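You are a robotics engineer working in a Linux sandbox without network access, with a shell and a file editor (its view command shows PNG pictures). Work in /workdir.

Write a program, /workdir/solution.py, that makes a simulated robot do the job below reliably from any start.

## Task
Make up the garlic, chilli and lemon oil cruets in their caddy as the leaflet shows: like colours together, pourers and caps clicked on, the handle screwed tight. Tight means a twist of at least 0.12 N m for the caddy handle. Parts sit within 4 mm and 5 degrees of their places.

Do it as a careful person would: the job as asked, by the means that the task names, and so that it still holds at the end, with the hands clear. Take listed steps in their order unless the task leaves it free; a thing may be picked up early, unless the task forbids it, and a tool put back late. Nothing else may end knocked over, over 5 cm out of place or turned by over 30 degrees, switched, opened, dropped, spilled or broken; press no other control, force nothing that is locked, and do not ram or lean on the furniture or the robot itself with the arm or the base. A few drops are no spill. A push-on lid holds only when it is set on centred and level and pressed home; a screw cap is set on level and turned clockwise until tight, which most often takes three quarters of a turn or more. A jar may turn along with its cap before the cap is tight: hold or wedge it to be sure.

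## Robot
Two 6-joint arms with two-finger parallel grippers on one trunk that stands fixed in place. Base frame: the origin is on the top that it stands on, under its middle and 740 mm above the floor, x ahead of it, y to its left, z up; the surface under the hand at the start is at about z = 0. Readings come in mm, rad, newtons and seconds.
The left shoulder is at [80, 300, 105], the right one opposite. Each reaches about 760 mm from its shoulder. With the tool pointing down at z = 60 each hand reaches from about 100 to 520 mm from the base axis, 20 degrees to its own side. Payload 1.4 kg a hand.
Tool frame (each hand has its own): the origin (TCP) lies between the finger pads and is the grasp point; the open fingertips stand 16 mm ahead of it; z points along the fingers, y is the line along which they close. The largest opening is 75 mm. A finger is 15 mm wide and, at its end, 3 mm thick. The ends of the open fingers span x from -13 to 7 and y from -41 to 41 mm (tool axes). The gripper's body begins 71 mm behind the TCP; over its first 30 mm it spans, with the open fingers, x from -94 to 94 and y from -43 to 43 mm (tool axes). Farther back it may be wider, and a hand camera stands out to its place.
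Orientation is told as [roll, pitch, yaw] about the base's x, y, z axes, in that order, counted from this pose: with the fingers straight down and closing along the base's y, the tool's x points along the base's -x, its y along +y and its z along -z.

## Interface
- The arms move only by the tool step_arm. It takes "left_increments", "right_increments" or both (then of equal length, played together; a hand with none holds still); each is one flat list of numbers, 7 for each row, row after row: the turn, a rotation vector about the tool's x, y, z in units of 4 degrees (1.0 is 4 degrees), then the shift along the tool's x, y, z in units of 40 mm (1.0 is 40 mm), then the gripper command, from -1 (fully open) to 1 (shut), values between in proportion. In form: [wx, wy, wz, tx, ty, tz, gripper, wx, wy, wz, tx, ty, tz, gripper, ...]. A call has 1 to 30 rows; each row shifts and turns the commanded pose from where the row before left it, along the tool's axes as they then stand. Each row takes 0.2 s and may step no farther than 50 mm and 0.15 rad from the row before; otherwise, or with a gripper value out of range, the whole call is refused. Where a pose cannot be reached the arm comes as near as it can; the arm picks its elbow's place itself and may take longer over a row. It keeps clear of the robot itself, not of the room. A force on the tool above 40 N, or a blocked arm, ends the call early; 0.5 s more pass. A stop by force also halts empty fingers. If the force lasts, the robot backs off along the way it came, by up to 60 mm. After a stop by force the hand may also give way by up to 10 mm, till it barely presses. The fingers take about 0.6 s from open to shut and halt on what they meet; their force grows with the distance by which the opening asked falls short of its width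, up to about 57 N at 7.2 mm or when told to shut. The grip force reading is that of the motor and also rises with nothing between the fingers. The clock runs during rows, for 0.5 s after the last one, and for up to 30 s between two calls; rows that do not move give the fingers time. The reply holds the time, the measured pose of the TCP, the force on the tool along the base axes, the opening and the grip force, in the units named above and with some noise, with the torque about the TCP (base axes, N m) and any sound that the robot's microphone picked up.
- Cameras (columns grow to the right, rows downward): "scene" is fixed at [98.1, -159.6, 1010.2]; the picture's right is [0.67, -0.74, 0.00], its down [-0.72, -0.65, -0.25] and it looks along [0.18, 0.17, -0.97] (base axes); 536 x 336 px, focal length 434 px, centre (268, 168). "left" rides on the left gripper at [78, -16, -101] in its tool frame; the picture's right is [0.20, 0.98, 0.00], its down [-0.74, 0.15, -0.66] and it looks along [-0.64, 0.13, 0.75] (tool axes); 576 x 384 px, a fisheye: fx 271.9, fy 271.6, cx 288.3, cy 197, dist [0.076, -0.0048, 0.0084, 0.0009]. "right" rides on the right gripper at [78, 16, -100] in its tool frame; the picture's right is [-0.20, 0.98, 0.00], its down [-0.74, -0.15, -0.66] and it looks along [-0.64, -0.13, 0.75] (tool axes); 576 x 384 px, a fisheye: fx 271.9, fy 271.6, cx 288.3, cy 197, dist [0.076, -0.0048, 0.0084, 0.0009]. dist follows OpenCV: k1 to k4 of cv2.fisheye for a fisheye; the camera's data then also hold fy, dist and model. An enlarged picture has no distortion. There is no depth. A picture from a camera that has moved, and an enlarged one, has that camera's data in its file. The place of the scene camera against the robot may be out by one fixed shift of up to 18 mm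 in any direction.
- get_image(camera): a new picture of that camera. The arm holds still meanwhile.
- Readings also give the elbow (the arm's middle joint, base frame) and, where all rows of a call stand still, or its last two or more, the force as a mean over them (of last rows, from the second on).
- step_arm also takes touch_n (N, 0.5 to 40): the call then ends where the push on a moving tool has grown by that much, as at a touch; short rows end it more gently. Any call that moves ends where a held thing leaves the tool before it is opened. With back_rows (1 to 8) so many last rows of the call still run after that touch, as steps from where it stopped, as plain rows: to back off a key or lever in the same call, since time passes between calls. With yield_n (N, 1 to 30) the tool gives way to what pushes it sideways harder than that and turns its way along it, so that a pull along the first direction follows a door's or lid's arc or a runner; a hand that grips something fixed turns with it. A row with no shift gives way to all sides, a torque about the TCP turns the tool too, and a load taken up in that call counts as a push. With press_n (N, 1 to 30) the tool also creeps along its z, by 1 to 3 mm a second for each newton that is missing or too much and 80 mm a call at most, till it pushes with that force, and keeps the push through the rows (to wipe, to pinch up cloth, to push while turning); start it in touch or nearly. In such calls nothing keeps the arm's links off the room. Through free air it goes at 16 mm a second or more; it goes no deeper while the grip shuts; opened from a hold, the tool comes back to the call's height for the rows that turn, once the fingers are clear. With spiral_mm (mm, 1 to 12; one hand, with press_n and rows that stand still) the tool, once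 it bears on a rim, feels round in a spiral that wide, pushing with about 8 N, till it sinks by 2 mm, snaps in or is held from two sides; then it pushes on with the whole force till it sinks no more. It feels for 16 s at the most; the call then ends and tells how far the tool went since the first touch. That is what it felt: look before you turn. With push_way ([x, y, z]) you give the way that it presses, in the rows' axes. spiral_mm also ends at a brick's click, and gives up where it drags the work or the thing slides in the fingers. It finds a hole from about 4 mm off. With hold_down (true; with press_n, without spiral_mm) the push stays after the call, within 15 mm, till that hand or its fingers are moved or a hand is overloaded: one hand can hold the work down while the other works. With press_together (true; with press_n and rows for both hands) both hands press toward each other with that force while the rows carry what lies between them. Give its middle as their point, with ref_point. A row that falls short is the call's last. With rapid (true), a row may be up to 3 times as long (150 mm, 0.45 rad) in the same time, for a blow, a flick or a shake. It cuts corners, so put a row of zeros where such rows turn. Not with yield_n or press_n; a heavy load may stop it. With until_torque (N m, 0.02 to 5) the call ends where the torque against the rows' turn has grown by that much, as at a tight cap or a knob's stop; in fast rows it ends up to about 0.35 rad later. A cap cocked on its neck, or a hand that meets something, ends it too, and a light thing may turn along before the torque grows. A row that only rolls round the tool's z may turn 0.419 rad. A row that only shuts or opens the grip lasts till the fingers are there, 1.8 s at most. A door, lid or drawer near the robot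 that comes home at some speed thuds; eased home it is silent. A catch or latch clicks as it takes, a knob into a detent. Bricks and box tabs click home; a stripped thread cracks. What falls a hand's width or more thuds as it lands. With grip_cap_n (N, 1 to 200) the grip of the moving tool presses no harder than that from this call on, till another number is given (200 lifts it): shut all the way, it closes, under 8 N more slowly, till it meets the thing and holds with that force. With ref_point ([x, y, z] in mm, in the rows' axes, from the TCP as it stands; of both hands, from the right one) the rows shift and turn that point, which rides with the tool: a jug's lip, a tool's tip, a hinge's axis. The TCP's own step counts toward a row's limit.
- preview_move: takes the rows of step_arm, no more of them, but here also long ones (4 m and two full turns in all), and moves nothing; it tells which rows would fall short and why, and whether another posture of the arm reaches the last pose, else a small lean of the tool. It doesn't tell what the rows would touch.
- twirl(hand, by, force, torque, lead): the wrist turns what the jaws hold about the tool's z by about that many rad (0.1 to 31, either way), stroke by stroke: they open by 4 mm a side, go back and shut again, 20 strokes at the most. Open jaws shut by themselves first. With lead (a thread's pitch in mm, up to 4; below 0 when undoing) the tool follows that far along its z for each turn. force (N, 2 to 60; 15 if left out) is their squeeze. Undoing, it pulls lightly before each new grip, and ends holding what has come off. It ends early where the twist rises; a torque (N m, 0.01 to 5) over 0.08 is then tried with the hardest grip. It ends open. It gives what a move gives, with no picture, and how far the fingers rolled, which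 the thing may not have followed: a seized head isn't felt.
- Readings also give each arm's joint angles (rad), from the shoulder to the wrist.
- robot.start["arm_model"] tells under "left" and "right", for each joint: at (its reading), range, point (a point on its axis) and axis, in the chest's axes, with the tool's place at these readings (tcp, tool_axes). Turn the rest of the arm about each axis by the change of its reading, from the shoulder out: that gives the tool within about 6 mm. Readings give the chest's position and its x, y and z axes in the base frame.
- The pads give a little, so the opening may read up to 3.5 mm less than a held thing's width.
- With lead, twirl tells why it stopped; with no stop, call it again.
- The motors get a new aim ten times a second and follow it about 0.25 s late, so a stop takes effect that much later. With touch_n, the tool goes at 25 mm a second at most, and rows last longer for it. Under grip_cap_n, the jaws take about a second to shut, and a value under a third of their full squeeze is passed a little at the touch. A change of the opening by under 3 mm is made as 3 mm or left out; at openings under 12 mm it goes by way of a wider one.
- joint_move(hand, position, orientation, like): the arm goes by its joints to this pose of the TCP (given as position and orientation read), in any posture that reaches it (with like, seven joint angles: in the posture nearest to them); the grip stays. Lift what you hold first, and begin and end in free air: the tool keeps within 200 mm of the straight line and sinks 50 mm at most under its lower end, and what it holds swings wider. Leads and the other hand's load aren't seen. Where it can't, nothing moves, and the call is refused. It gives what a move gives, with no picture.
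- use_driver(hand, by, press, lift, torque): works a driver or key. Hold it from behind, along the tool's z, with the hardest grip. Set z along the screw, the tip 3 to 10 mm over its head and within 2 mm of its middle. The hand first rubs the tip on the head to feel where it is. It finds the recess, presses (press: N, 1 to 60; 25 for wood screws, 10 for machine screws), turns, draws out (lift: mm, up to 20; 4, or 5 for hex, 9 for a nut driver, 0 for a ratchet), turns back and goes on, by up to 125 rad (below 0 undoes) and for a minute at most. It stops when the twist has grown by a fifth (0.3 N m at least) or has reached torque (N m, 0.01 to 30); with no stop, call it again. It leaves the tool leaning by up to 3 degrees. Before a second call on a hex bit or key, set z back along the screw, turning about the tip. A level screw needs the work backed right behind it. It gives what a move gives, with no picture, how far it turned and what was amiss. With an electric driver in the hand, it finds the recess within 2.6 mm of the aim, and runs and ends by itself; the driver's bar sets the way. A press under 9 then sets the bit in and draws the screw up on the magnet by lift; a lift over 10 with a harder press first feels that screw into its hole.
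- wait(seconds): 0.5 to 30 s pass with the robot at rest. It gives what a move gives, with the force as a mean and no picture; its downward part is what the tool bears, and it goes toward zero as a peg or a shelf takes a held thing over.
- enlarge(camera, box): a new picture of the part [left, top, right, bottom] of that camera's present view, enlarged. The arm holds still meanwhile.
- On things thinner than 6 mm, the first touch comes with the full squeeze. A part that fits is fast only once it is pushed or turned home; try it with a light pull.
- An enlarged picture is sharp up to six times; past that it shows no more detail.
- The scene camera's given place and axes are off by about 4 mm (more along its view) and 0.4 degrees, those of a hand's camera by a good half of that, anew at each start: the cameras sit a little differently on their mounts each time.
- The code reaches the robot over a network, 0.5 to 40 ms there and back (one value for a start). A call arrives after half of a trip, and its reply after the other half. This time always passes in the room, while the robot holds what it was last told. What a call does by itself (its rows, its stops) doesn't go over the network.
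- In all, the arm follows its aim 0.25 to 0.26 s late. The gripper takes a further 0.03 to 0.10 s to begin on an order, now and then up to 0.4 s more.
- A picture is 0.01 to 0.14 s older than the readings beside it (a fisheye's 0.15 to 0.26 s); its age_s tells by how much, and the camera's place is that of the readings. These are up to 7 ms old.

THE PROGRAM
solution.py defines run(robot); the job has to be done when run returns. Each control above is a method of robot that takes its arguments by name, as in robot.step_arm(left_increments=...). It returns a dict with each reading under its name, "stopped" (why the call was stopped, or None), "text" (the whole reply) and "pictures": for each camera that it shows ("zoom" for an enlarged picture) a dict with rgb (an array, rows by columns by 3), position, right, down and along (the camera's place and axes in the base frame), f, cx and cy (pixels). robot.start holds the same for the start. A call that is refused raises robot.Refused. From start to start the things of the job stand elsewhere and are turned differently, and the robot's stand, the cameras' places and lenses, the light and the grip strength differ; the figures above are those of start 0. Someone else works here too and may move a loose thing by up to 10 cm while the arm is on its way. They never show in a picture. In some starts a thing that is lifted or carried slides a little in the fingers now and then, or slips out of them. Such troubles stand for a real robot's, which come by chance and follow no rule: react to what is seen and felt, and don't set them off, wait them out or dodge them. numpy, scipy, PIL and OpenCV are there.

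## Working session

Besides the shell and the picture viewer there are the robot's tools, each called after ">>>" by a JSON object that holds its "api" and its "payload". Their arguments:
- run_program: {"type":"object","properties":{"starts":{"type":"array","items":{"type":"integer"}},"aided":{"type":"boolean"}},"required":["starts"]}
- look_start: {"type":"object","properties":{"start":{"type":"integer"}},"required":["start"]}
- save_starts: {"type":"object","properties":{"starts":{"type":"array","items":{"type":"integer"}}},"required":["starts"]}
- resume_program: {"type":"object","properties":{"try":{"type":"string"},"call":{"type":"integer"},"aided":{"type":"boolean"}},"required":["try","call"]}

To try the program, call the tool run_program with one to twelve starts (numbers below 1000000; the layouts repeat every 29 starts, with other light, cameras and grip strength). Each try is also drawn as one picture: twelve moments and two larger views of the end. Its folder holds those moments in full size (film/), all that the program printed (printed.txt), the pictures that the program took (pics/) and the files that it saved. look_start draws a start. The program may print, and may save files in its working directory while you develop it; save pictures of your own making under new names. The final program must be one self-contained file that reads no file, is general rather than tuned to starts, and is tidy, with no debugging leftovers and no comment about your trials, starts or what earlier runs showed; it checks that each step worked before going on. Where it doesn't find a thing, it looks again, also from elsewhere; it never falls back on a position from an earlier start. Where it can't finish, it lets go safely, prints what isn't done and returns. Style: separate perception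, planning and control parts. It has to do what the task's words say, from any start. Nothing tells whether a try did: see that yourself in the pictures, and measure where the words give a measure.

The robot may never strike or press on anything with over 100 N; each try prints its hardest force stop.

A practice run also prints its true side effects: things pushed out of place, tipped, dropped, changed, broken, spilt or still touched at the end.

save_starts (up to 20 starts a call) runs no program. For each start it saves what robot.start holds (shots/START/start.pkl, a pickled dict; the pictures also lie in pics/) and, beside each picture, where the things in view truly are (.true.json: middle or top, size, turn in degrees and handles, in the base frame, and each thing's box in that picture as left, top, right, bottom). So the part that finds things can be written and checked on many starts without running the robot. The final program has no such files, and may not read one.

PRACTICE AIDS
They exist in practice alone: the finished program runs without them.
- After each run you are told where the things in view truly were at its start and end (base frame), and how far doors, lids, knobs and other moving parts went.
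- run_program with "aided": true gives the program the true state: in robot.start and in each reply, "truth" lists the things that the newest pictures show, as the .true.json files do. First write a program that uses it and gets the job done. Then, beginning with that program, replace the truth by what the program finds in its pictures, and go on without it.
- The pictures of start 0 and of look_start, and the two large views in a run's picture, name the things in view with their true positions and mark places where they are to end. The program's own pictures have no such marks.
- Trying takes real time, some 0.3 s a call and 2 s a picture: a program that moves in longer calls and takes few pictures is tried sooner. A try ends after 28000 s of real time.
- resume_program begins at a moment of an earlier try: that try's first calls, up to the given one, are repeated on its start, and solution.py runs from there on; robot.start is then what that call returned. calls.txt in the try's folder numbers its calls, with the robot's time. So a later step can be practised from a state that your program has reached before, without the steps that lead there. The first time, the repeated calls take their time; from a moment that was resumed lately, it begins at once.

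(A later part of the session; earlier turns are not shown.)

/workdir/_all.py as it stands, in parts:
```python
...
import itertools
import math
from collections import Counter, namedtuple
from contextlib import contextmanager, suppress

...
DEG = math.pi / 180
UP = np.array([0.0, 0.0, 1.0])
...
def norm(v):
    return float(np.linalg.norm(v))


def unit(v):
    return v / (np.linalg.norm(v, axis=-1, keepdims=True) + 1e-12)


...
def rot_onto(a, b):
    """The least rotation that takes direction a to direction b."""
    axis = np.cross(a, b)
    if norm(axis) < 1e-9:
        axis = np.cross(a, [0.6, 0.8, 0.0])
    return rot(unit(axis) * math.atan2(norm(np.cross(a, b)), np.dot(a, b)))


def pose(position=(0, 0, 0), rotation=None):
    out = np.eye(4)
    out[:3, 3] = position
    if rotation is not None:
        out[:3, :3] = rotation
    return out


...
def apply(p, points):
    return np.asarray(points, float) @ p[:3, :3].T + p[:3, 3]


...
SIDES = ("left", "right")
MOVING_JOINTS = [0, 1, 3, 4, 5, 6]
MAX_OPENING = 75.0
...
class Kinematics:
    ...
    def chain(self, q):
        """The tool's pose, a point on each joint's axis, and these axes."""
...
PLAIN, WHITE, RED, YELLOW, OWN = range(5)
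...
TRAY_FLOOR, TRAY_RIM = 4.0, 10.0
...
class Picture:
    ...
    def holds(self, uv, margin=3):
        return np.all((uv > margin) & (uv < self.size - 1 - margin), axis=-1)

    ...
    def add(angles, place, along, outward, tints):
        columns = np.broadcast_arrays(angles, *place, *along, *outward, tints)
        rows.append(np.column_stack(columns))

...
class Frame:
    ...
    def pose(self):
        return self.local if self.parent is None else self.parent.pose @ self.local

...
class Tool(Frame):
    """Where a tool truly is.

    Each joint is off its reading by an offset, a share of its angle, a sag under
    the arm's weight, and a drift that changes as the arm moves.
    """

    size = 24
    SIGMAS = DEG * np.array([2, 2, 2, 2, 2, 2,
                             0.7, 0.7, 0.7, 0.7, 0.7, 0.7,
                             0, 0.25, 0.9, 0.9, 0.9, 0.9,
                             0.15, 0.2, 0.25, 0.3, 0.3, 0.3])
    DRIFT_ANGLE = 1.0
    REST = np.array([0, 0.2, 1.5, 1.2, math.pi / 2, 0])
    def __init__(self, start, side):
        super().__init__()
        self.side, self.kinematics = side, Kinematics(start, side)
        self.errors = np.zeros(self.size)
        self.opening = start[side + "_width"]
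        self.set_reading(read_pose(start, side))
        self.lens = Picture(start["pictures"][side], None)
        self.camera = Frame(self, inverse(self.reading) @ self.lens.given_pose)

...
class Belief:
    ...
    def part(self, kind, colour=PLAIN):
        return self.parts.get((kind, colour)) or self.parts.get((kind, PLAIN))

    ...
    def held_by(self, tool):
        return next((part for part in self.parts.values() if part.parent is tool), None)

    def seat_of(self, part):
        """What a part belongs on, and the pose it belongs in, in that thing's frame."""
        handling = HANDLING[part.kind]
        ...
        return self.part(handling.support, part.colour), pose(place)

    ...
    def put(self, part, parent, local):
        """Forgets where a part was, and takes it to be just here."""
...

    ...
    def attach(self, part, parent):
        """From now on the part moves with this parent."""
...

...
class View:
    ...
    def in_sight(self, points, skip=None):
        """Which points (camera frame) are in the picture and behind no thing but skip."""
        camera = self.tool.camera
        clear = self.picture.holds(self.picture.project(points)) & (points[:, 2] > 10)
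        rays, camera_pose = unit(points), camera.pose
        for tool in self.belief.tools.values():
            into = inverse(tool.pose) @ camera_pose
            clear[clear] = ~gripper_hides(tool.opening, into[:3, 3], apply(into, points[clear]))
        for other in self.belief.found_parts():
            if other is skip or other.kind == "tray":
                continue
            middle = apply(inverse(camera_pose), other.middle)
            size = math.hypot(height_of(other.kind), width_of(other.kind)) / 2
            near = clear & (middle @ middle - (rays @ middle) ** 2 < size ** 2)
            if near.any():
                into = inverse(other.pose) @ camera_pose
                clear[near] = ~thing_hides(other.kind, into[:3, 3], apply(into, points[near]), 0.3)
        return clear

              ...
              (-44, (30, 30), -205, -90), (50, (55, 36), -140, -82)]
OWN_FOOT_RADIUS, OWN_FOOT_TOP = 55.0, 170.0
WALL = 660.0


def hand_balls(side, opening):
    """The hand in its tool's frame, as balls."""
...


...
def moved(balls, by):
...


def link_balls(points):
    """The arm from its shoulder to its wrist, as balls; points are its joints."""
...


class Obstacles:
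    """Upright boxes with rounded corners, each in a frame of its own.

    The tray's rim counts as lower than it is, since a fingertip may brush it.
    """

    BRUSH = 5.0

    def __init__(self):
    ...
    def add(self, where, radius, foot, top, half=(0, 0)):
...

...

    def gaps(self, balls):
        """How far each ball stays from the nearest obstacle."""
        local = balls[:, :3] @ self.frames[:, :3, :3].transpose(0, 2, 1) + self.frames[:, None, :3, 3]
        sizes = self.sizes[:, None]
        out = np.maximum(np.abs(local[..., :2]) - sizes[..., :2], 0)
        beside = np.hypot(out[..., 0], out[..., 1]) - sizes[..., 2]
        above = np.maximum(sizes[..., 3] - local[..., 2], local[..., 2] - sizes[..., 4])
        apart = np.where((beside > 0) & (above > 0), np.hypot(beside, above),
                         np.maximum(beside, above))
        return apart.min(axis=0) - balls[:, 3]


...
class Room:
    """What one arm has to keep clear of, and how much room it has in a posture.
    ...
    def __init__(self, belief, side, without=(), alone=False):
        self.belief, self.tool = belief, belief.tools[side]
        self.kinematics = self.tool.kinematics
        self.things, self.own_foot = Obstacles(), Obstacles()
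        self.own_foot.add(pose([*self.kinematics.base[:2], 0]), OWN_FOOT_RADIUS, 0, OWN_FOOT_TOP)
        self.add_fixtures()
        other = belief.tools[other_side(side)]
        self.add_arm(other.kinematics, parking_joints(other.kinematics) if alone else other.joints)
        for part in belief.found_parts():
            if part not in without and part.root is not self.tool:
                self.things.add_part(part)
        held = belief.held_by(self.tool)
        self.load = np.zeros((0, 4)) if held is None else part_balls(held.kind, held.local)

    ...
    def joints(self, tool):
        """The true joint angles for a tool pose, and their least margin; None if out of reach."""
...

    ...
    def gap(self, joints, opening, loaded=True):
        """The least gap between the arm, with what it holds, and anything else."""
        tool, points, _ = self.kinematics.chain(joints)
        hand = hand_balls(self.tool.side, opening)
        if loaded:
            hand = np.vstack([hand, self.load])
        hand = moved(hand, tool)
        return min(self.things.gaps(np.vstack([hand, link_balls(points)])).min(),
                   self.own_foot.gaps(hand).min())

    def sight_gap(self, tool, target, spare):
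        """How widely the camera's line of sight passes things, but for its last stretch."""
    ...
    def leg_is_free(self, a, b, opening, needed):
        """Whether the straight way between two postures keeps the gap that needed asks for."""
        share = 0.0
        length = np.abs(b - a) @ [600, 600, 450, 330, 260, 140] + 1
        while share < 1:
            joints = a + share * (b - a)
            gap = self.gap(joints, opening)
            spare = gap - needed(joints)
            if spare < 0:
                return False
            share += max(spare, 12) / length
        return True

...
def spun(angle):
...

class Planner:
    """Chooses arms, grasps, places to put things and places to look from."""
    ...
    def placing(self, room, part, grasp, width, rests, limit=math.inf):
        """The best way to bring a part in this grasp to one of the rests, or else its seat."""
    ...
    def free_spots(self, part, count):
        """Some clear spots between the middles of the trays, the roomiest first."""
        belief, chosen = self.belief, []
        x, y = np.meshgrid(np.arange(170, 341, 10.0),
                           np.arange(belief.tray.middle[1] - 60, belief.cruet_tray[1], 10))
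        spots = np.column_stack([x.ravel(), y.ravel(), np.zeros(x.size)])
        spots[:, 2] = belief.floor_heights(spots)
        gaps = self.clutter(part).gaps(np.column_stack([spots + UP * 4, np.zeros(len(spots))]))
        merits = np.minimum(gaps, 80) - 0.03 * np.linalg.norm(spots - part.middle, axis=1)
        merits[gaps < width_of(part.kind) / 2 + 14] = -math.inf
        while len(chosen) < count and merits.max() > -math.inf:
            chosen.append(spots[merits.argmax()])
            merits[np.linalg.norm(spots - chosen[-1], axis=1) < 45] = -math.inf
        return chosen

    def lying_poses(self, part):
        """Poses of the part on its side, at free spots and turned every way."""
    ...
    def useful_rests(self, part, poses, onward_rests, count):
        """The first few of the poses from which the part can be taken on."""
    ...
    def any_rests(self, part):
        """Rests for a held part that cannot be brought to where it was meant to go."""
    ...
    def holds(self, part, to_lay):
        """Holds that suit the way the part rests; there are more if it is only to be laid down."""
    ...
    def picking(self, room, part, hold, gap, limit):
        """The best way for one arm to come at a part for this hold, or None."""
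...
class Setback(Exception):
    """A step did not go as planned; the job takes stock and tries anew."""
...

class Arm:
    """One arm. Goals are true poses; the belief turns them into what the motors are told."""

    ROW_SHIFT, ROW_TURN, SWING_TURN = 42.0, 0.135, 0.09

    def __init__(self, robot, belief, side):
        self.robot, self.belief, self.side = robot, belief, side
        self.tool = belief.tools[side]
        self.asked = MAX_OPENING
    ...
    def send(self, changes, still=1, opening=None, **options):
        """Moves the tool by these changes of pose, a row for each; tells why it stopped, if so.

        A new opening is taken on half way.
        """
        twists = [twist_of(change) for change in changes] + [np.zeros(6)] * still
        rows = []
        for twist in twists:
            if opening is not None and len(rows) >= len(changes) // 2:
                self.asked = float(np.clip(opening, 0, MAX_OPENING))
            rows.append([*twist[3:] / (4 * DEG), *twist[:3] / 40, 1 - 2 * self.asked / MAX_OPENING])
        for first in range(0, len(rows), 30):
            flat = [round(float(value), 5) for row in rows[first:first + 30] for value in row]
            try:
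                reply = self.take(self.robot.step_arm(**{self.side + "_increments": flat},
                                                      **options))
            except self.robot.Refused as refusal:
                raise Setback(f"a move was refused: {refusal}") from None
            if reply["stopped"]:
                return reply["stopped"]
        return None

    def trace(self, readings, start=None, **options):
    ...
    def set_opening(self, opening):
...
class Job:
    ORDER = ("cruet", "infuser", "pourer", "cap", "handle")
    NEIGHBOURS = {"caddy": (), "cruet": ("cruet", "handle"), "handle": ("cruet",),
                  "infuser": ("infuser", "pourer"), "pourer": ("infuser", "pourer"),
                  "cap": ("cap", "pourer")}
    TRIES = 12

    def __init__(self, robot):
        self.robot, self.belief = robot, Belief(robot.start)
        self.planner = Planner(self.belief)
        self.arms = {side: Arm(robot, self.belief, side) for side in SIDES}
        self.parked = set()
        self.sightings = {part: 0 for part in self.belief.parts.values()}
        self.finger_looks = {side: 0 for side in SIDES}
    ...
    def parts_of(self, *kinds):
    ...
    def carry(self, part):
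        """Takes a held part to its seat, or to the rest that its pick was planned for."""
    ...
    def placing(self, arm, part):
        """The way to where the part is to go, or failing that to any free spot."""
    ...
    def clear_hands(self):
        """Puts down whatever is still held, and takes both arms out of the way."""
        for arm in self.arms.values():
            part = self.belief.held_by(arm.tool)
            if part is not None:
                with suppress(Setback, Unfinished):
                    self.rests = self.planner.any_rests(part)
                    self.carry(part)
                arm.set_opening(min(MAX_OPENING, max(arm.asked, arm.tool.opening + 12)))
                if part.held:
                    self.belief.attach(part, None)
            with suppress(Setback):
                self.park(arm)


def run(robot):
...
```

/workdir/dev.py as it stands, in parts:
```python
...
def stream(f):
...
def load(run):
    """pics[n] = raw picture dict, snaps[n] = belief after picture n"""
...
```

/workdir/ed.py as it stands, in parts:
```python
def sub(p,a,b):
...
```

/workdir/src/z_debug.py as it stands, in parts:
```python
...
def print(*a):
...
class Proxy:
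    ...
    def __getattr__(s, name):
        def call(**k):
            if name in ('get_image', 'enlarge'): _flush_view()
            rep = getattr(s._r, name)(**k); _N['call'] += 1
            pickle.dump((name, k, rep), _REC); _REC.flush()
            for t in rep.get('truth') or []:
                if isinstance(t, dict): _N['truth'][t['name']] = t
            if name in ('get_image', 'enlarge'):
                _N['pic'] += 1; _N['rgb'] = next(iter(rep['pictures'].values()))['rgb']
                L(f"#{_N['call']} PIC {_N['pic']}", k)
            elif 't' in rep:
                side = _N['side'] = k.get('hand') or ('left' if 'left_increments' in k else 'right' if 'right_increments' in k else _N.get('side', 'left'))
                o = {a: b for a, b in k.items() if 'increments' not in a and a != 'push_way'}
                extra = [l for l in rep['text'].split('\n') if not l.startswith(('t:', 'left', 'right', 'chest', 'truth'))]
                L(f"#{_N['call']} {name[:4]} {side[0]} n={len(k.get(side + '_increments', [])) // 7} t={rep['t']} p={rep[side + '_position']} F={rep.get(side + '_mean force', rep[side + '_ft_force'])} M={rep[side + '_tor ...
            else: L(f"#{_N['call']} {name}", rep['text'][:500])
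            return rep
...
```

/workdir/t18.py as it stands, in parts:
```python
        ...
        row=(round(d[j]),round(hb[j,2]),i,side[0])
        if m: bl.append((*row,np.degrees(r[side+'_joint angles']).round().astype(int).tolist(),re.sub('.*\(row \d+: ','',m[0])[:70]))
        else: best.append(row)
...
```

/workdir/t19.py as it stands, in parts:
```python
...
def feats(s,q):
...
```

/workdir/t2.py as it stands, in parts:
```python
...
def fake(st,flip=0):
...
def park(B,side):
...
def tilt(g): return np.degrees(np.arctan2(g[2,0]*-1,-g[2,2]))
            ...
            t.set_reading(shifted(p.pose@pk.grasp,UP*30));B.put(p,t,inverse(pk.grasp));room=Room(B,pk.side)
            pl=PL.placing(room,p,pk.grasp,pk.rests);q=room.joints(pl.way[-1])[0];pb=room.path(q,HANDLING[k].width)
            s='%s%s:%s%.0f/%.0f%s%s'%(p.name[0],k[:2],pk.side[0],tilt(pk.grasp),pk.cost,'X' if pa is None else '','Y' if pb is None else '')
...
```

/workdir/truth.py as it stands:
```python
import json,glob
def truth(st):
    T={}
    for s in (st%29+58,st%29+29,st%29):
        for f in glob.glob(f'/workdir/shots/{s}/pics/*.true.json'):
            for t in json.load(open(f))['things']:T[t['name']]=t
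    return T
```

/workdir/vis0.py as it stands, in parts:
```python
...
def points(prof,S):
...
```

```bash
cd /workdir && cat > t21.py <<'E'
exec(open('t19.py').read().split("\nif __"+"name__")[0])
def f2(s,q):
    T,pts,_=K[s].chain(q);hb=moved(hand_balls(s,60),T)
    o=Obstacles();o.add(pose([*K[s].base[:2],0]),0,0,110);g1=o.gaps(hb).min()
    a,b=pts[1],pts[2];o=Obstacles();o.add(pose(a,rot_onto(UP,unit(b-a))),0,0,264);g2=o.gaps(hb).min()
    return g1,g2,(np.hypot(*hb[:,:2].T)-hb[:,3]).min()
B=np.array([f2(s,q) for s,q,_ in bad]);B=B[B[:,2]>62];O=np.array([f2(s,q) for s,q in ok])
for r1,r2 in((80,50),(90,50),(90,55),(95,55),(100,55),(100,60),(105,60)):
    print(r1,r2,'missed',((B[:,0]>r1)&(B[:,1]>r2)).sum(),'of',len(B),'ok lost',((O[:,0]<r1)|(O[:,1]<r2)).mean().round(2))
print(B[np.argsort(-B[:,0])][:14].round())
for run in sorted(glob.glob('runs/02[34]*')):
    F=[]
    for i,(n,k,r) in enumerate(stream(run+'/rec.pkl')):
        if n!='step_arm': continue
        side='left' if 'left_increments' in k else 'right'
        F.append(f2(side,np.array(r[side+'_joint angles'])[MOVING_JOINTS]))
    F=np.array(F);print(run,F.min(axis=0).round(),(F[:,0]<100).sum(),(F[:,1]<60).sum())
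E
python3 t21.py
```

```text
[ 60.  300.  105.2]
Counter({'every row is in reach': 268, "the arm would meet the robot's body": 172})
80 50 missed 8 of 163 ok lost 0.37
90 50 missed 3 of 163 ok lost 0.46
90 55 missed 3 of 163 ok lost 0.48
95 55 missed 2 of 163 ok lost 0.53
100 55 missed 0 of 163 ok lost 0.58
100 60 missed 0 of 163 ok lost 0.59
105 60 missed 0 of 163 ok lost 0.63
[[ 98.  83.  83.]
 [ 97.  79.  75.]
 [ 94.  84. 154.]
 [ 94.  28. 244.]
 [ 93.  50. 123.]
 [ 92.  29. 253.]
 [ 86.  68. 124.]
 [ 86.  23. 313.]
 [ 86.  70. 146.]
 [ 85.  71. 111.]
 [ 85.  67. 120.]
 [ 85.  23. 312.]
 [ 83.  20. 282.]
 [ 83.  65. 124.]]
runs/023_start2 [75. 56. 68.] 26 9
runs/023_start22 [ 73.  53. 121.] 35 5
runs/023_start30 [87. 63. 84.] 18 0
runs/023_start5 [89. 76. 81.] 6 0
runs/024_start2 [75. 47. 67.] 57 10
runs/024_start22 [88. 53. 85.] 20 1
runs/024_start28 [65. 46. 50.] 39 20
runs/024_start30 [86. 71. 73.] 31 0
runs/024_start5 [ 87.  71. 107.] 5 0
runs/024_start9 [ 87.  72. 119.] 17 0
```

```bash
cd /workdir && cat > t22.py <<'E'
exec(open('t19.py').read().split("\nif __"+"name__")[0])
def hb(s,q):
    T,pts,_=K[s].chain(q);b=moved(hand_balls(s,75),T);b[:,1]*=1 if s=='left' else -1;return b
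ims=[]
for z in (20,60,100,140):
    im=np.full((900,600,3),255,np.uint8)
    def px(p): return (int((p[0]+60)*2),int((450-p[1])*2))
    for s,q in ok:
        for b in hb(s,q):
            r2=b[3]**2-(b[2]-z)**2
            if r2>0 or abs(b[2]-z)<6: cv2.circle(im,px(b),max(1,int(2*max(r2,0)**.5)),(200,230,200),-1)
    for s,q,_ in bad:
        f=feats(s,q)
        if f[3]<58: continue
        b=hb(s,q);b=b[int(f[2])]
        if abs(b[2]-z)<=20: cv2.circle(im,px(b),max(3,int(2*b[3])),(0,0,255),2)
    cv2.circle(im,px([60,300]),200,(255,0,0),1);cv2.circle(im,px([60,300]),4,(255,0,0),-1);cv2.circle(im,px([0,0]),110,(255,0,0),1)
    cv2.putText(im,str(z),(10,30),0,1,(0,0,0));ims.append(im)
cv2.imwrite('m.png',cv2.resize(np.hstack(ims),None,fx=.6,fy=.6,interpolation=cv2.INTER_AREA))
E
python3 t22.py
```

```text
[ 60.  300.  105.2]
Counter({'every row is in reach': 268, "the arm would meet the robot's body": 172})
```

View /workdir/m.png

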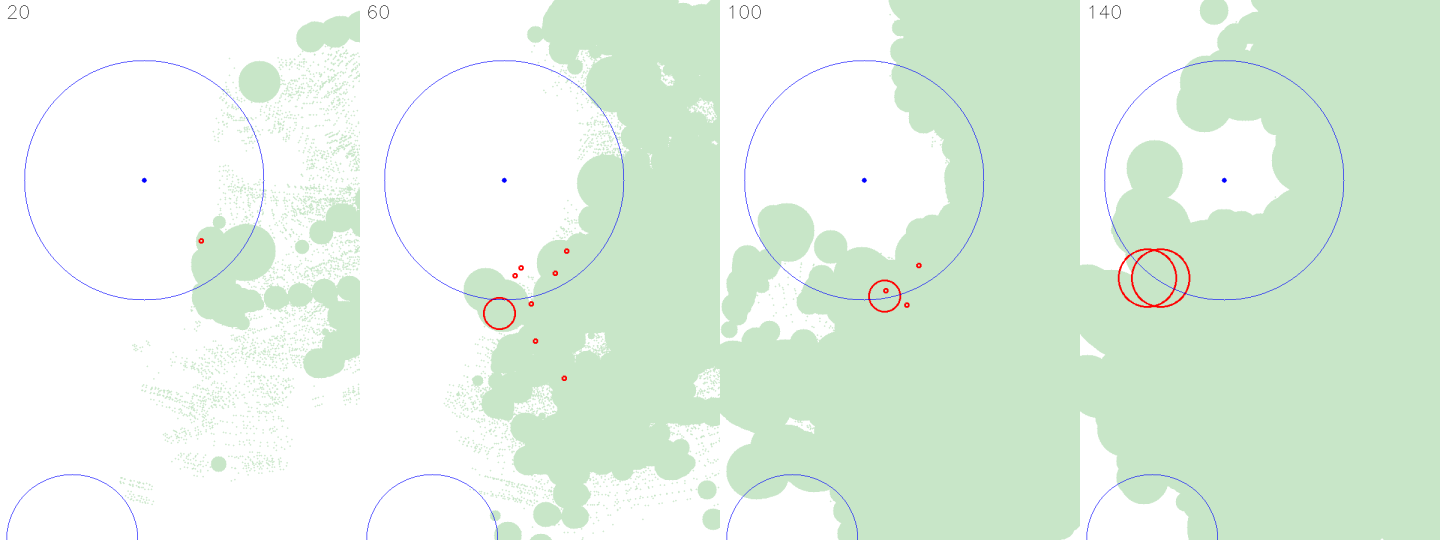

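```bash
cd /workdir && cat > t23.py <<'E'
exec(open('t19.py').read().split("\nif __"+"name__")[0])
def pts(s,q):
    T,p,_=K[s].chain(q);m=np.array([1,1 if s=='left' else -1,1])
    return T[:3,3]*m,p[4]*m,p[3]*m,apply(T,[-44,0,-72])*m
for s,q,_ in bad:
    f=feats(s,q)
    if f[3]>56: print(s[0],[x.round().astype(int).tolist() for x in pts(s,q)],round(f[3]),round(f[7]))
print('ok')
O=[(s,q) for s,q in ok if pts(s,q)[0][0]<100 and pts(s,q)[0][2]<130 and pts(s,q)[0][1]<260]
for s,q in O[::max(1,len(O)//25)]:
    f=feats(s,q);print(s[0],[x.round().astype(int).tolist() for x in pts(s,q)],round(f[3]),round(f[7]))
E
python3 t23.py
```

```text
[ 60.  300.  105.2]
Counter({'every row is in reach': 268, "the arm would meet the robot's body": 172})
l [[91, 77, 121], [14, 67, 274], [16, 75, 348], [49, 49, 188]] 89 14
l [[102, 161, 48], [109, 128, 217], [113, 114, 290], [129, 152, 128]] 75 75
l [[94, 181, 42], [122, 130, 204], [126, 118, 277], [129, 150, 113]] 66 124
l [[63, 129, 66], [12, 45, 207], [6, 11, 273], [59, 76, 132]] 116 11
l [[118, 225, 69], [99, 124, 207], [106, 96, 275], [130, 166, 128]] 65 124
l [[109, 209, 19], [142, 90, 139], [159, 46, 196], [148, 155, 71]] 73 107
l [[97, 143, 46], [48, 184, 205], [50, 203, 277], [51, 159, 114]] 58 95
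l [[106, 216, 59], [83, 120, 201], [87, 92, 269], [114, 157, 120]] 71 111
l [[107, 197, 55], [120, 108, 202], [128, 82, 270], [99, 138, 115]] 64 121
l [[87, 154, 32], [79, 50, 169], [83, 5, 227], [108, 107, 99]] 104 59
r [[114, 157, 101], [24, 63, 213], [18, 26, 277], [60, 102, 135]] 90 32
r [[73, 115, 30], [36, 167, 190], [40, 190, 261], [78, 134, 113]] 83 81
r [[141, 207, 47], [136, 120, 195], [147, 95, 264], [122, 151, 107]] 65 146
r [[124, 96, 69], [54, 174, 206], [57, 226, 259], [98, 115, 147]] 56 78
r [[101, 180, 65], [209, 143, 193], [230, 121, 261], [169, 157, 109]] 80 151
r [[96, 185, 65], [42, 74, 185], [40, 36, 249], [58, 121, 105]] 70 50
r [[81, 109, 50], [73, 33, 204], [73, 18, 276], [83, 52, 112]] 88 28
r [[147, 150, 32], [109, 185, 197], [102, 201, 268], [106, 159, 106]] 67 120
r [[119, 92, 42], [41, -4, 161], [38, -43, 224], [63, 44, 83]] 148 5
r [[191, 370, 41], [111, 442, 175], [113, 450, 249], [143, 421, 89]] 56 362
ok
l [[95, 163, 117], [127, 224, 274], [122, 231, 347], [91, 180, 199]] 60 144
l [[98, 139, 98], [54, 163, 262], [55, 190, 331], [88, 129, 181]] 51 81
l [[78, 141, 82], [34, 169, 246], [39, 195, 315], [65, 132, 165]] 42 74
l [[96, 177, 99], [52, 126, 257], [52, 121, 331], [67, 132, 164]] 47 99
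l [[94, 183, 97], [91, 183, 269], [91, 183, 343], [116, 190, 178]] 54 111
l [[75, 111, 69], [65, 182, 225], [64, 207, 295], [47, 150, 138]] 67 91
l [[97, 121, 85], [71, 40, 234], [72, 13, 304], [106, 72, 153]] 126 46
l [[94, 179, 96], [29, 197, 255], [33, 210, 327], [75, 167, 178]] 47 108
l [[63, 132, 79], [117, 40, 214], [123, 13, 282], [87, 68, 129]] 65 34
l [[81, 181, 99], [52, 142, 264], [51, 139, 338], [51, 146, 170]] 66 94
l [[66, 190, 87], [29, 149, 250], [27, 143, 323], [30, 157, 156]] 53 87
l [[84, 162, 122], [50, 196, 287], [52, 212, 359], [45, 175, 195]] 71 110
l [[39, 100, 89], [128, 231, 157], [100, 259, 219], [99, 157, 106]] 57 77
l [[97, 82, 123], [119, 141, 283], [112, 159, 355], [84, 106, 203]] 133 70
r [[81, 147, 92], [36, 150, 258], [38, 158, 331], [80, 135, 175]] 84 92
r [[64, 151, 78], [14, 160, 242], [16, 165, 316], [59, 141, 161]] 72 81
r [[88, 94, 94], [9, 147, 237], [20, 178, 304], [39, 98, 162]] 56 58
r [[61, 97, 79], [-14, 162, 220], [1, 190, 287], [10, 109, 146]] 51 48
r [[98, 158, 109], [119, 148, 280], [115, 159, 353], [123, 135, 186]] 71 115
r [[78, 163, 96], [99, 145, 266], [97, 153, 339], [101, 134, 172]] 67 95
r [[76, 119, 39], [77, 98, 209], [78, 84, 282], [99, 117, 120]] 102 33
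r [[87, 81, 46], [139, 86, 210], [138, 90, 284], [134, 79, 116]] 135 64
r [[56, 87, 28], [111, 82, 191], [111, 83, 265], [104, 79, 97]] 128 49
r [[68, 150, 98], [-46, 184, 222], [-54, 175, 295], [-4, 161, 141]] 64 95
r [[52, 154, 89], [-61, 212, 205], [-74, 203, 277], [-19, 181, 127]] 56 113
r [[79, 106, 79], [-1, 130, 230], [6, 148, 301], [38, 93, 152]] 38 51
r [[52, 176, 104], [76, 203, 272], [73, 221, 344], [86, 183, 180]] 49 131
r [[96, 106, 58], [92, 34, 214], [94, 21, 287], [101, 51, 122]] 90 47
r [[77, 72, 27], [66, 131, 188], [65, 164, 255], [95, 93, 107]] 123 52
r [[94, 201, 113], [54, 149, 273], [54, 145, 347], [73, 154, 180]] 28 116
```

```bash
cd /workdir && cat > t24.py <<'E'
exec(open('t19.py').read().split("\nif __"+"name__")[0])
def f2(s,q,op=75):
    T,pts,_=K[s].chain(q);hb=moved(hand_balls(s,op),T);sg=np.sign(K[s].base[1]);out=[]
    o=Obstacles();o.add(pose([*K[s].base[:2],0]),0,0,110);out.append(o.gaps(hb).min())
    a,b=pts[1],pts[2];o=Obstacles();o.add(pose(a,rot_onto(UP,unit(b-a))),0,0,264);out.append(o.gaps(hb).min())
    o=Obstacles();o.add(pose([60,sg*230,0]),0,0,20,(40,80));out.append(o.gaps(hb).min())
    return *out,(np.hypot(*hb[:,:2].T)-hb[:,3]).min()
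B=np.array([f2(s,q) for s,q,_ in bad]);B=B[B[:,3]>58];O=np.array([f2(s,q) for s,q in ok])
print(B[B[:,1]>50].round())
for r in((60,50,20),(70,50,20),(70,50,30),(70,55,30),(75,55,30),(75,55,40),(80,58,40)):
    print(r,'missed',(B[:,:3]>r).all(axis=1).sum(),'of',len(B),'ok lost',(O[:,:3]<r).any(axis=1).mean().round(2))
for run in sorted(glob.glob('runs/02[346]*')):
    F=[];bl=[]
    for i,(n,k,r) in enumerate(stream(run+'/rec.pkl')):
        if n!='step_arm': continue
        side='left' if 'left_increments' in k else 'right'
        (bl if 'body' in r['text'] else F).append(f2(side,np.array(r[side+'_joint angles'])[MOVING_JOINTS],r[side+'_width']))
    F=np.array(F);print(run,F.min(axis=0).round(),np.unique(np.array(bl).round(-1),axis=0).tolist())
E
python3 t24.py
```

```text
[ 60.  300.  105.2]
Counter({'every row is in reach': 268, "the arm would meet the robot's body": 172})
[[ 69.  52.  32.  94.]
 [ 94.  75.  19.  75.]
 [ 85.  66.   0. 124.]
 [ 60.  52.  62. 195.]
 [ 83.  65.  13. 124.]
 [ 70.  73.   0. 107.]
 [ 77.  58.   0.  95.]
 [ 86.  71.   5. 111.]
 [ 75.  64.  31. 121.]
 [106. 104.  16.  59.]
 [ 74.  56.  25. 114.]
 [ 98.  83.   0.  81.]
 [ 79.  65.  24. 146.]
 [ 73.  54.  26. 205.]
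 [ 68.  56.  25.  78.]
 [ 89.  80.  29. 151.]
 [ 85.  67.  15. 120.]
 [ 73.  56.  66. 362.]
 [ 71.  53.  37.  83.]]
(60, 50, 20) missed 10 of 164 ok lost 0.24
(70, 50, 20) missed 7 of 164 ok lost 0.29
(70, 50, 30) missed 3 of 164 ok lost 0.31
(70, 55, 30) missed 2 of 164 ok lost 0.36
(75, 55, 30) missed 0 of 164 ok lost 0.39
(75, 55, 40) missed 0 of 164 ok lost 0.42
(80, 58, 40) missed 0 of 164 ok lost 0.48
runs/023_start2 [75. 56. 67. 68.] []
runs/023_start22 [ 73.  53.  74. 119.] []
runs/023_start30 [ 87.  63. 108.  84.] []
runs/023_start5 [ 89.  76. 110.  81.] []
runs/024_start2 [75. 47. -5. 67.] [[100.0, 100.0, -10.0, 180.0]]
runs/024_start22 [ 88.  53. 114.  85.] []
runs/024_start28 [65. 46. 45. 50.] []
runs/024_start30 [86. 71. 51. 73.] []
runs/024_start5 [ 87.  71.  43. 107.] []
runs/024_start9 [ 87.  72.  90. 119.] []
runs/026_start3 [67. 51. 39. 79.] [[70.0, 50.0, 40.0, 100.0], [70.0, 50.0, 50.0, 100.0]]
runs/026_start6 [73. 51. 16. 68.] [[80.0, 60.0, 40.0, 110.0], [80.0, 60.0, 50.0, 110.0], [100.0, 80.0, 30.0, 70.0]]
```

```bash
cd /workdir && rm -f exp.py && cat ed.py && python3 - <<'E'
from ed import *
sub('e','''OWN_FOOT_RADIUS, OWN_FOOT_TOP = 55.0, 170.0
WALL = 660.0
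''','''UPPER_ARM_RADIUS = 48.0
JOINT_LEVERS = np.array([600, 600, 450, 330, 260, 140])
WALL = 660.0
''')
sub('e','''    def gaps(self, balls):
        """How far each ball stays from the nearest obstacle."""''','''    def add_feet(self, belief):
        """The foot of each arm, and the plate that it is bolted to."""
        for tool in belief.tools.values():
            foot = tool.kinematics.base * [1, 1, 0]
            self.add(pose(foot), 68, 0, 170)
            self.add(pose(foot - [0, math.copysign(70, foot[1]), 0]), 42, 0, 60, (40, 80))

    def gaps(self, balls):
        """How far each ball stays from the nearest obstacle."""''')
sub('e','''        self.things, self.own_foot = Obstacles(), Obstacles()
        self.own_foot.add(pose([*self.kinematics.base[:2], 0]), OWN_FOOT_RADIUS, 0, OWN_FOOT_TOP)
''','''        self.things, self.feet = Obstacles(), Obstacles()
        self.feet.add_feet(belief)
''')
sub('e','''        return min(self.things.gaps(np.vstack([hand, link_balls(points)])).min(),
                   self.own_foot.gaps(hand).min())
''','''        return min(self.things.gaps(np.vstack([hand, link_balls(points)])).min(),
                   self.feet.gaps(hand).min(), gap_to_line(hand, *points[1:3]) - UPPER_ARM_RADIUS,
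                   *(np.abs(joints - barred) @ JOINT_LEVERS - 80 for barred in self.tool.barred))
''')
sub('e','''class Obstacles:''','''def gap_to_line(balls, a, b):
    """How far the balls stay from the stretch between two points."""
    shares = np.clip((balls[:, :3] - a) @ (b - a) / norm(b - a) ** 2, 0, 1)[:, None]
    return (np.linalg.norm(balls[:, :3] - a - shares * (b - a), axis=1) - balls[:, 3]).min()


class Obstacles:''')
sub('e','np.abs(b - a) @ [600, 600, 450, 330, 260, 140] + 1','np.abs(b - a) @ JOINT_LEVERS + 1')
sub('e','''        for tool in self.belief.tools.values():
            things.add(pose(tool.kinematics.base * [1, 1, 0]), 100, 0, TRAY_RIM)
''','''        things.add_feet(self.belief)
''')
sub('e','np.arange(170, 341, 10.0)','np.arange(190, 341, 10.0)')
sub('c','''    the arm's weight, and a drift that changes as the arm moves.
''','''    the arm's weight, and a drift that changes as the arm moves. The postures in
    which the arm has been found to get no farther are barred.
''')
sub('c','''        self.errors = np.zeros(self.size)
        self.opening''','''        self.errors, self.barred = np.zeros(self.size), []
        self.opening''')
sub('f','''            if reply["stopped"]:
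                return reply["stopped"]
        return None
''','''            if shortfall(reply) > 3:
                self.tool.barred.append(self.tool.joints)
                raise Setback(f"the {self.side} arm gets no farther this way")
            if reply["stopped"]:
                return reply["stopped"]
        return None
''')
sub('f','''class Arm:''','''def shortfall(reply):
    """By how many mm a move fell short because it was out of the arm's reach."""
    return max(map(float, re.findall(r"short by ([\\d.]+) mm", reply["text"])), default=0.0)


class Arm:''')
sub('a','import math\n','import math\nimport re\n')
sub('g','TRIES = 12','TRIES = 24')
sub('g','''            part = self.belief.held_by(arm.tool)
            if part is not None:
                with suppress(Setback, Unfinished):
                    self.rests = self.planner.any_rests(part)
                    self.carry(part)
                arm.set_opening(min(MAX_OPENING, max(arm.asked, arm.tool.opening + 12)))
                if part.held:
                    self.belief.attach(part, None)
            with suppress(Setback):
                self.park(arm)
''','''            part = self.belief.held_by(arm.tool)
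            for _ in range(4):
                if part is not None and part.held:
                    with suppress(Setback, Unfinished):
                        self.rests = self.planner.any_rests(part)
                        self.carry(part)
            if part is not None and part.held:
                self.belief.attach(part, None)
            with suppress(Setback):
                arm.set_opening(max(arm.asked, arm.tool.opening + 12))
                self.park(arm)
''')
sub('z',"if not l.startswith(('t:', 'left', 'right', 'chest', 'truth'))]","if 'reach' in l or not l.startswith(('t:', 'left', 'right', 'chest', 'truth'))]")
E
sed -i 's/PL.placing(room,p,pk.grasp,pk.rests)/PL.placing(room,p,pk.grasp,pk.width,pk.rests)/' t2.py
python3 - <<'E'
exec(open('/workdir/dev.py').read())
import re
for run in sorted(glob.glob('runs/02[346]*')):
    o=[]
    for i,(n,k,r) in enumerate(stream(run+'/rec.pkl')):
        if i and 'short by' in r['text']: o.append((i,re.sub('.*\(row \d+: ','',[l for l in r['text'].split('\n') if 'short by' in l][0])[:90]))
    print(run,len(o),o[:3])
E
(python3 t2.py "range(0,29,2)" > /tmp/a.txt & python3 t2.py "range(1,29,2)" > /tmp/b.txt; wait); sort -n /tmp/a.txt /tmp/b.txt | cut -c1-260
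```

```text
def sub(p,a,b):
    p='/workdir/src/'+[f for f in __import__('os').listdir('/workdir/src') if f.startswith(p+'_')][0]
    s=open(p).read(); assert s.count(a)==1,(p,s.count(a),a); open(p,'w').write(s.replace(a,b))
def cut(p,a,b,new):
    p='/workdir/src/'+[f for f in __import__('os').listdir('/workdir/src') if f.startswith(p+'_')][0]
    s=open(p).read(); i=s.index(a); j=s.index(b,i+1) if b else len(s); open(p,'w').write(s[:i]+new+s[j:])
runs/023_start2 0 []
runs/023_start22 0 []
runs/023_start30 0 []
runs/023_start5 0 []
runs/024_start2 1 [(478, "the arm would meet the robot's body; short by 13.0 mm and 0.052 rad)")]
runs/024_start22 0 []
runs/024_start28 0 []
runs/024_start30 1 [(540, 'the arm would meet the other arm; short by 6.0 mm and 0.0 rad)')]
runs/024_start5 0 []
runs/024_start9 0 []
runs/026_start3 98 [(194, "the arm would meet the robot's body; short by 5.0 mm and 0.0 rad)"), (195, "the arm would meet the robot's body; short by 9.0 mm and 0.0 rad)"), (196, "the arm would meet the robot's body; short by 9.0 mm and 0.0 rad)")]
runs/026_start6 20 [(243, "the arm would meet the robot's body; short by 9.0 mm and 0.0 rad)"), (244, "the arm would meet the robot's body; short by 9.0 mm and 0.0 rad)"), (245, "the arm would meet the robot's body; short by 9.0 mm and 0.0 rad)")]
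0 13s wcr:l20/0 rcr:l20/0 ycr:l20/0 win:r40/2 rin:l30/1 yin:l30/1 wpo:l20/0 rpo:r25/1 ypo:l15/0 wca:l25/0 rca:l20/0 yca:r50/2>[320. -45.] l0 yca:l20/0 hha:l35/1 str[68. 32.]
1 14s wcr:l20/0 rcr:l20/0 ycr:l20/0 win:r45/2 rin:l30/1 yin:l30/1 wpo:l15/0 rpo:r25/1 ypo:l15/0 wca:l25/0 rca:l25/0 yca:r50/2>[320. -45.] l0 yca:l20/0 hha:l35/0 str[60. 44.]
2 50s wcr:l20/1 rcr:l20/0 ycr:l20/0 win:r40/2 rin:r30/1 yin:l35/1 wpo:l20/0 rpo:r20/0 ypo:l15/0 wca:l30/1 rca:l25/0 yca:r-105/2>[ 246. -195.] l90 yca:l-50/2>[340.  95.] l6 yca:l20/0 hha:l35/0 str[36. 56.]
3 42s wcr:l20/0 rcr:l20/0 ycr:l20/0 win:l45/2 rin:l30/1 yin:l30/1 wpo:l20/0 rpo:l30/1 ypo:l15/0 wca:l25/0 rca:l20/0 yca:r-105/2>[ 296. -145.] l90 yca:r50/2>[ 290. -135.] l0 yca:l20/0 hha:l35/0 str[28. 80.]
4 13s wcr:l20/0 rcr:l20/0 ycr:l20/0 win:r40/2 rin:l30/1 yin:l30/1 wpo:l15/0 rpo:l30/1 ypo:l15/0 wca:l25/0 rca:l20/0 yca:r55/4>[320. -45.] l6 yca:l20/0 hha:l35/0 str[72. 36.]
5 16s wcr:l20/0 rcr:l20/0 ycr:l20/0 win:r50/2 rin:l30/1 yin:l40/2 wpo:l25/1 rpo:r25/1 ypo:l20/0 wca:l25/0 rca:l20/0 yca:r-45/6>[ 290. -185.] l0 yca:l25/0 hha:l35/0 str[72. 40.]
6 13s wcr:l20/0 rcr:l20/0 ycr:l20/0 win:r35/1 rin:l30/1 yin:l30/1 wpo:l15/0 rpo:l30/1 ypo:l15/0 wca:l20/0 rca:l20/0 yca:r55/2>[320. -45.] l6 yca:l25/0 hha:l35/1 str[24. 80.]
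7 17s wcr:l20/0 rcr:l20/0 ycr:l20/0 win:r30/1 rin:r35/1 yin:r30/1 wpo:r20/0 rpo:r25/1 ypo:l20/0 wca:l25/0 rca:l25/0 yca:r-50/7>[ 290. -235.] l6 yca:r25/0 hha:l35/0 str[80. 28.]
8 13s wcr:l20/0 rcr:l20/0 ycr:l20/0 win:r35/1 rin:l30/1 yin:r30/1 wpo:l20/0 rpo:r30/1 ypo:l15/0 wca:l25/0 rca:l20/0 yca:r55/2>[270. -95.] l6 yca:l20/0 hha:l30/0 str[40. 64.]
9 45s wcr:l20/0 rcr:l20/0 ycr:l20/0 win:l45/2 rin:l35/1 yin:l30/1 wpo:l15/0 rpo:r25/1 ypo:l15/0 wca:l20/0 rca:l25/0 yca:r-75/2>[ 301. -135.] l90 yca:l50/2>[260. -45.] l0 yca:l20/0 hha:l35/0 str[76. 28.]
10 14s wcr:l20/0 rcr:l20/0 ycr:l20/0 win:r35/1 rin:l30/1 yin:l40/2 wpo:r20/0 rpo:r20/0 ypo:l15/0 wca:l20/0 rca:l25/0 yca:r55/2>[320. -95.] l6 yca:l20/0 hha:l30/0 str[68. 36.]
11 13s wcr:l20/0 rcr:l20/0 ycr:l20/0 win:l45/2 rin:l30/1 yin:l30/1 wpo:l15/0 rpo:l30/1 ypo:l15/0 wca:l20/0 rca:l20/0 yca:r50/2>[ 290. -135.] l0 yca:l20/0 hha:l30/0 str[36. 68.]
12 14s wcr:l20/0 rcr:l20/0 ycr:l20/0 win:r35/1 rin:l30/1 yin:l30/1 wpo:l15/0 rpo:l30/1 ypo:l15/0 wca:l20/0 rca:l20/0 yca:l-50/3>[290. -73.] l6 yca:l25/0 hha:l35/1 str[28. 80.]
13 15s wcr:l20/0 rcr:l20/0 ycr:l20/0 win:l45/2 rin:l30/1 yin:l30/1 wpo:l20/0 rpo:l30/1 ypo:l15/0 wca:l25/0 rca:l20/0 yca:r65/5>[290. -85.] l16 yca:l20/0 hha:l30/0 str[44. 60.]
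14 50s wcr:l20/0 rcr:l20/0 ycr:l20/0 win:r40/2 rin:l30/1 yin:r30/1 wpo:l20/0 rpo:r25/1 ypo:l15/0 wca:l25/0 rca:l20/0 yca:r-105/2>[ 240. -196.] l90 yca:r55/3>[270. -95.] l6 yca:l20/0 hha:l35/0 str[28. 80.]
15 15s wcr:l20/0 rcr:l20/0 ycr:l20/0 win:l45/2 rin:l30/1 yin:l35/1 wpo:l15/0 rpo:l30/1 ypo:l15/0 wca:l20/0 rca:l25/0 yca:r45/2>[220.  91.] l0 yca:l20/0 hha:l30/0 str[68. 36.]
16 19s wcr:l20/0 rcr:l20/0 ycr:l20/0 win:r35/1 rin:l30/1 yin:l35/1 wpo:l20/0 rpo:r25/1 ypo:l15/0 wca:l30/1 rca:l20/0 yca:r-60/5>[ 240. -135.] l16 yca:l25/0 hha:l40/1 str[76. 24.]
17 16s wcr:l20/0 rcr:l20/0 ycr:l20/0 win:l45/2 rin:l30/1 yin:r35/1 wpo:l20/0 rpo:l30/1 ypo:l15/0 wca:l25/0 rca:l20/0 yca:r55/2>[190.  70.] l6 yca:l20/0 hha:l30/0 str[48. 56.]
18 8s wcr:l20/0 rcr:l20/0 ycr:l20/0 win:r30/1 rin:r35/1 yin:r30/1 wpo:r15/0 rpo:r25/1 ypo:r20/0 wca:l25/0 rca:l25/0 yca:r25/0 hha:l35/0 str[80. 24.]
19 14s wcr:l20/0 rcr:l20/0 ycr:l20/0 win:r40/2 rin:l30/1 yin:l30/1 wpo:l15/0 rpo:l30/1 ypo:l15/0 wca:l20/0 rca:l25/0 yca:r65/6>[290. -81.] l16 yca:l20/0 hha:l35/0 str[76. 36.]
20 9s wcr:l20/0 rcr:l20/0 ycr:l20/0 win:r35/1 rin:l30/1 yin:r45/2 wpo:l15/0 rpo:l30/1 ypo:l20/0 wca:l20/0 rca:l20/0 yca:r45/2>[290. -87.] l0 yca:l30/1 hha:l40/1 str[20. 80.]
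21 13s wcr:l20/0 rcr:l20/0 ycr:l20/0 win:r45/2 rin:l30/1 yin:l30/1 wpo:l20/0 rpo:r25/1 ypo:l15/0 wca:l25/0 rca:l20/0 yca:r50/3>[320. -45.] l0 yca:l20/0 hha:l40/1 str[20. 80.]
22 12s wcr:r20/0 rcr:l20/0 ycr:l20/0 win:r35/2 rin:r30/1 yin:r35/1 wpo:r20/0 rpo:r15/0 ypo:r20/0 wca:r25/0 rca:r20/0 yca:r45/5>[ 250. -479.] l0 yca:r25/0 hha:l40/1 str[52. 32.]
23 44s wcr:l20/0 rcr:l20/0 ycr:l20/0 win:r35/1 rin:r30/1 yin:r30/1 wpo:l20/0 rpo:r20/0 ypo:l15/0 wca:l25/0 rca:l25/0 yca:r-120/2>[ 246. -195.] l90 yca:l-50/2>[340.  95.] l6 yca:l20/0 hha:l35/0 str[32. 68.]
24 13s wcr:l20/0 rcr:l20/0 ycr:l20/0 win:r45/2 rin:l30/1 yin:l30/1 wpo:l20/0 rpo:l30/1 ypo:l15/0 wca:l25/0 rca:l25/0 yca:r-65/7>[ 290. -135.] l16 yca:l20/0 hha:l35/1 str[24. 80.]
25 39s wcr:l20/0 rcr:l20/0 ycr:l20/0 win:r40/2 rin:l30/1 yin:r30/1 wpo:l20/0 rpo:r30/1 ypo:l15/0 wca:l20/0 rca:l25/0 yellow cap NONE hha:l35/0 str[28. 80.]
26 14s wcr:l20/0 rcr:l20/0 ycr:l20/0 win:r30/1 rin:r30/1 yin:r30/1 wpo:r20/0 rpo:r15/0 ypo:l15/0 wca:l25/0 rca:r20/0 yca:r-55/3>[ 240. -185.] l11 yca:l20/0 hha:l35/1 str[20. 80.]
27 13s wcr:l20/0 rcr:l20/0 ycr:l20/0 win:l45/2 rin:l30/1 yin:r35/1 wpo:l20/0 rpo:l30/1 ypo:l15/0 wca:l25/0 rca:l20/0 yca:r60/3>[190.  72.] l11 yca:l20/0 hha:l30/0 str[36. 68.]
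28 17s wcr:l20/0 rcr:l20/0 ycr:l20/0 win:r30/1 rin:r30/1 yin:r30/1 wpo:r20/0 rpo:r15/0 ypo:r15/0 wca:l20/0 rca:r20/0 yca:r-50/3>[ 240. -285.] l6 yca:r20/0 hha:l30/0 str[20. 60.]<stdin>:6: SyntaxWarning: invalid escape sequence '\('
```

```bash
cd /workdir && python3 - <<'E'
from truth import truth
for s in (25,2,3,9,14,23,7,24):
    T=truth(s);print(s,T['yellow spout cap']['centre'],T['yellow spout cap']['yaw'],T['yellow spout cap']['tilt'],T['pourer tray']['centre'])
E
cat > t25.py <<'E'
exec(open('t2.py').read().split("\nif __"+"name__")[0])
st=int(sys.argv[1])
for flip in (0,180):
    B=fake(st,flip);PL=Planner(B)
    for s in SIDES:park(B,s)
    p=B.part('cap',YELLOW)
    for q in Job.parts_of(type('J',(),{'belief':B}),*Job.ORDER):
        if q is p: break
        B.put(q,*B.seat_of(q))
    onward = PL.useful_rests(p, map(pose, PL.free_spots(p, 12)), None, 4);print('onward',[r.pose[:3,3] for r in onward])
    laid=PL.useful_rests(p, PL.lying_poses(p), onward, 8);print('laid',len(laid))
    for side in SIDES:
        room=Room(B,side,alone=True);n=0
        for h in PL.holds(p,True):
            pk=PL.picking(room,p,h,0,99)
            if pk: 
                n+=1
                if n<6: print(side,'tilt %.0f cost %.1f w %.0f'%(tilt(pk.grasp),pk.cost+h.cost,h.width), PL.placing(Room(B,side,[p],True),p,pk.grasp,h.width,laid) is not None)
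        print(side,n)
E
python3 t25.py 25
```

```text
onward [array([ 240., -185.,    4.]), array([ 240., -135.,    4.]), array([210., -95.,   4.]), array([270., -95.,   4.])]
laid 8
left 0
right 0
onward [array([ 240., -185.,    4.]), array([ 240., -135.,    4.]), array([210., -95.,   4.]), array([270., -95.,   4.])]
laid 8
left 0
right 0Traceback (most recent call last):
  File "<stdin>", line 3, in <module>
KeyError: 'pourer tray'
```

```bash
cd /workdir && python3 - <<'E'
from truth import truth
for s in (25,2,3,9,14,23,7,24):
    T=truth(s);print(s,T['yellow spout cap']['centre'],T['yellow spout cap']['yaw'],T['yellow spout cap']['tilt'],T['red spout cap']['centre'])
E
cat >> t25.py <<'E'
room=Room(B,'right',alone=True);res=[]
for h in PL.holds(p,True):
    for turn in h.turns:
        g=spun(turn)@h.grasp;T=p.pose@g;q,m=room.joints(T)
        if q is None: continue
        tool,pts,_=room.kinematics.chain(q);hand=moved(hand_balls('right',h.width+7),tool)
        res.append((room.things.gaps(np.vstack([hand,link_balls(pts)])).min(),room.feet.gaps(hand).min(),gap_to_line(hand,*pts[1:3])-48,tilt(g),m/DEG,h.width))
res=np.array(res);print(res[np.argsort(-res[:,0])][:12].round(1))
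E
python3 t25.py 25 | tail -13
```

```text
25 [142.0, -241.0, 7.0] -16.0 90 [196.0, -155.0, 15.0]
2 [173.0, -227.0, 12.0] 168.0 90 [196.0, -155.0, 15.0]
3 [223.0, -180.0, 12.0] -144.0 90 [246.0, -105.0, 15.0]
9 [193.0, -184.0, 7.0] -175.0 90 [246.0, -105.0, 15.0]
14 [179.0, -194.0, 12.0] -115.0 90 [196.0, -155.0, 15.0]
23 [185.0, -243.0, 12.0] -120.0 90 [196.0, -155.0, 15.0]
7 [222.0, -279.0, 12.0] 113.0 90 [246.0, -205.0, 15.0]
24 [225.0, -138.0, 12.0] -174.0 90 [246.0, -105.0, 15.0]
right 0
[[  3.9 -52.8 -24.3  55.   16.6  16. ]
 [  3.8 -53.4 -23.8  50.   17.3  16. ]
 [  3.8 -53.6 -21.7  45.   18.2  16. ]
 [  3.8 -53.6 -25.7  60.   16.2  16. ]
 [  3.8 -53.6 -20.3  45.   17.5  16. ]
 [  3.8 -53.6 -20.6  45.   17.6  16. ]
 [  3.7 -43.1 -33.3 -65.   19.2  16. ]
 [  3.7 -45.7 -35.5 -65.   19.3  16. ]
 [  3.7 -12.7 -10.8 -90.   25.2  16. ]
 [  3.7 -52.6 -21.9  50.   16.6  16. ]
 [  3.6 -49.5 -35.1 -60.   18.8  16. ]
 [  3.6 -47.3 -33.3 -60.   18.7  16. ]]
```

```bash
cd /workdir && ls shots/25/pics && python3 - <<'E'
exec(open('dev.py').read())
out=[]
for st in (25,3):
    S=pickle.load(open(f'shots/{st}/start.pkl','rb'));P=S['pictures']['scene']
    x,y=np.meshgrid(np.arange(-100,300,.8),np.arange(500,-500,-.8));W=np.stack([x,y,0*x+5],-1)-P['position']
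    u=W@np.array(P['right'])/(W@np.array(P['along']))*P['f']+P['cx'];v=W@np.array(P['down'])/(W@np.array(P['along']))*P['f']+P['cy']
    im=cv2.remap(np.clip(P['rgb'][...,::-1]*1.6,0,255).astype(np.uint8),u.astype('f4'),v.astype('f4'),cv2.INTER_CUBIC)
    for gx in range(-100,300,100):
        for gy in range(-400,500,100): cv2.drawMarker(im,(int((gx+100)/.8),int((500-gy)/.8)),(0,255,255),0,8)
    out.append(cv2.rotate(im,cv2.ROTATE_90_COUNTERCLOCKWISE))
cv2.imwrite('m.png',np.vstack(out))
E
```

```text
000_left.json
000_left.png
000_left.true.json
000_right.json
000_right.png
000_right.true.json
000_scene.json
000_scene.png
000_scene.true.json
```

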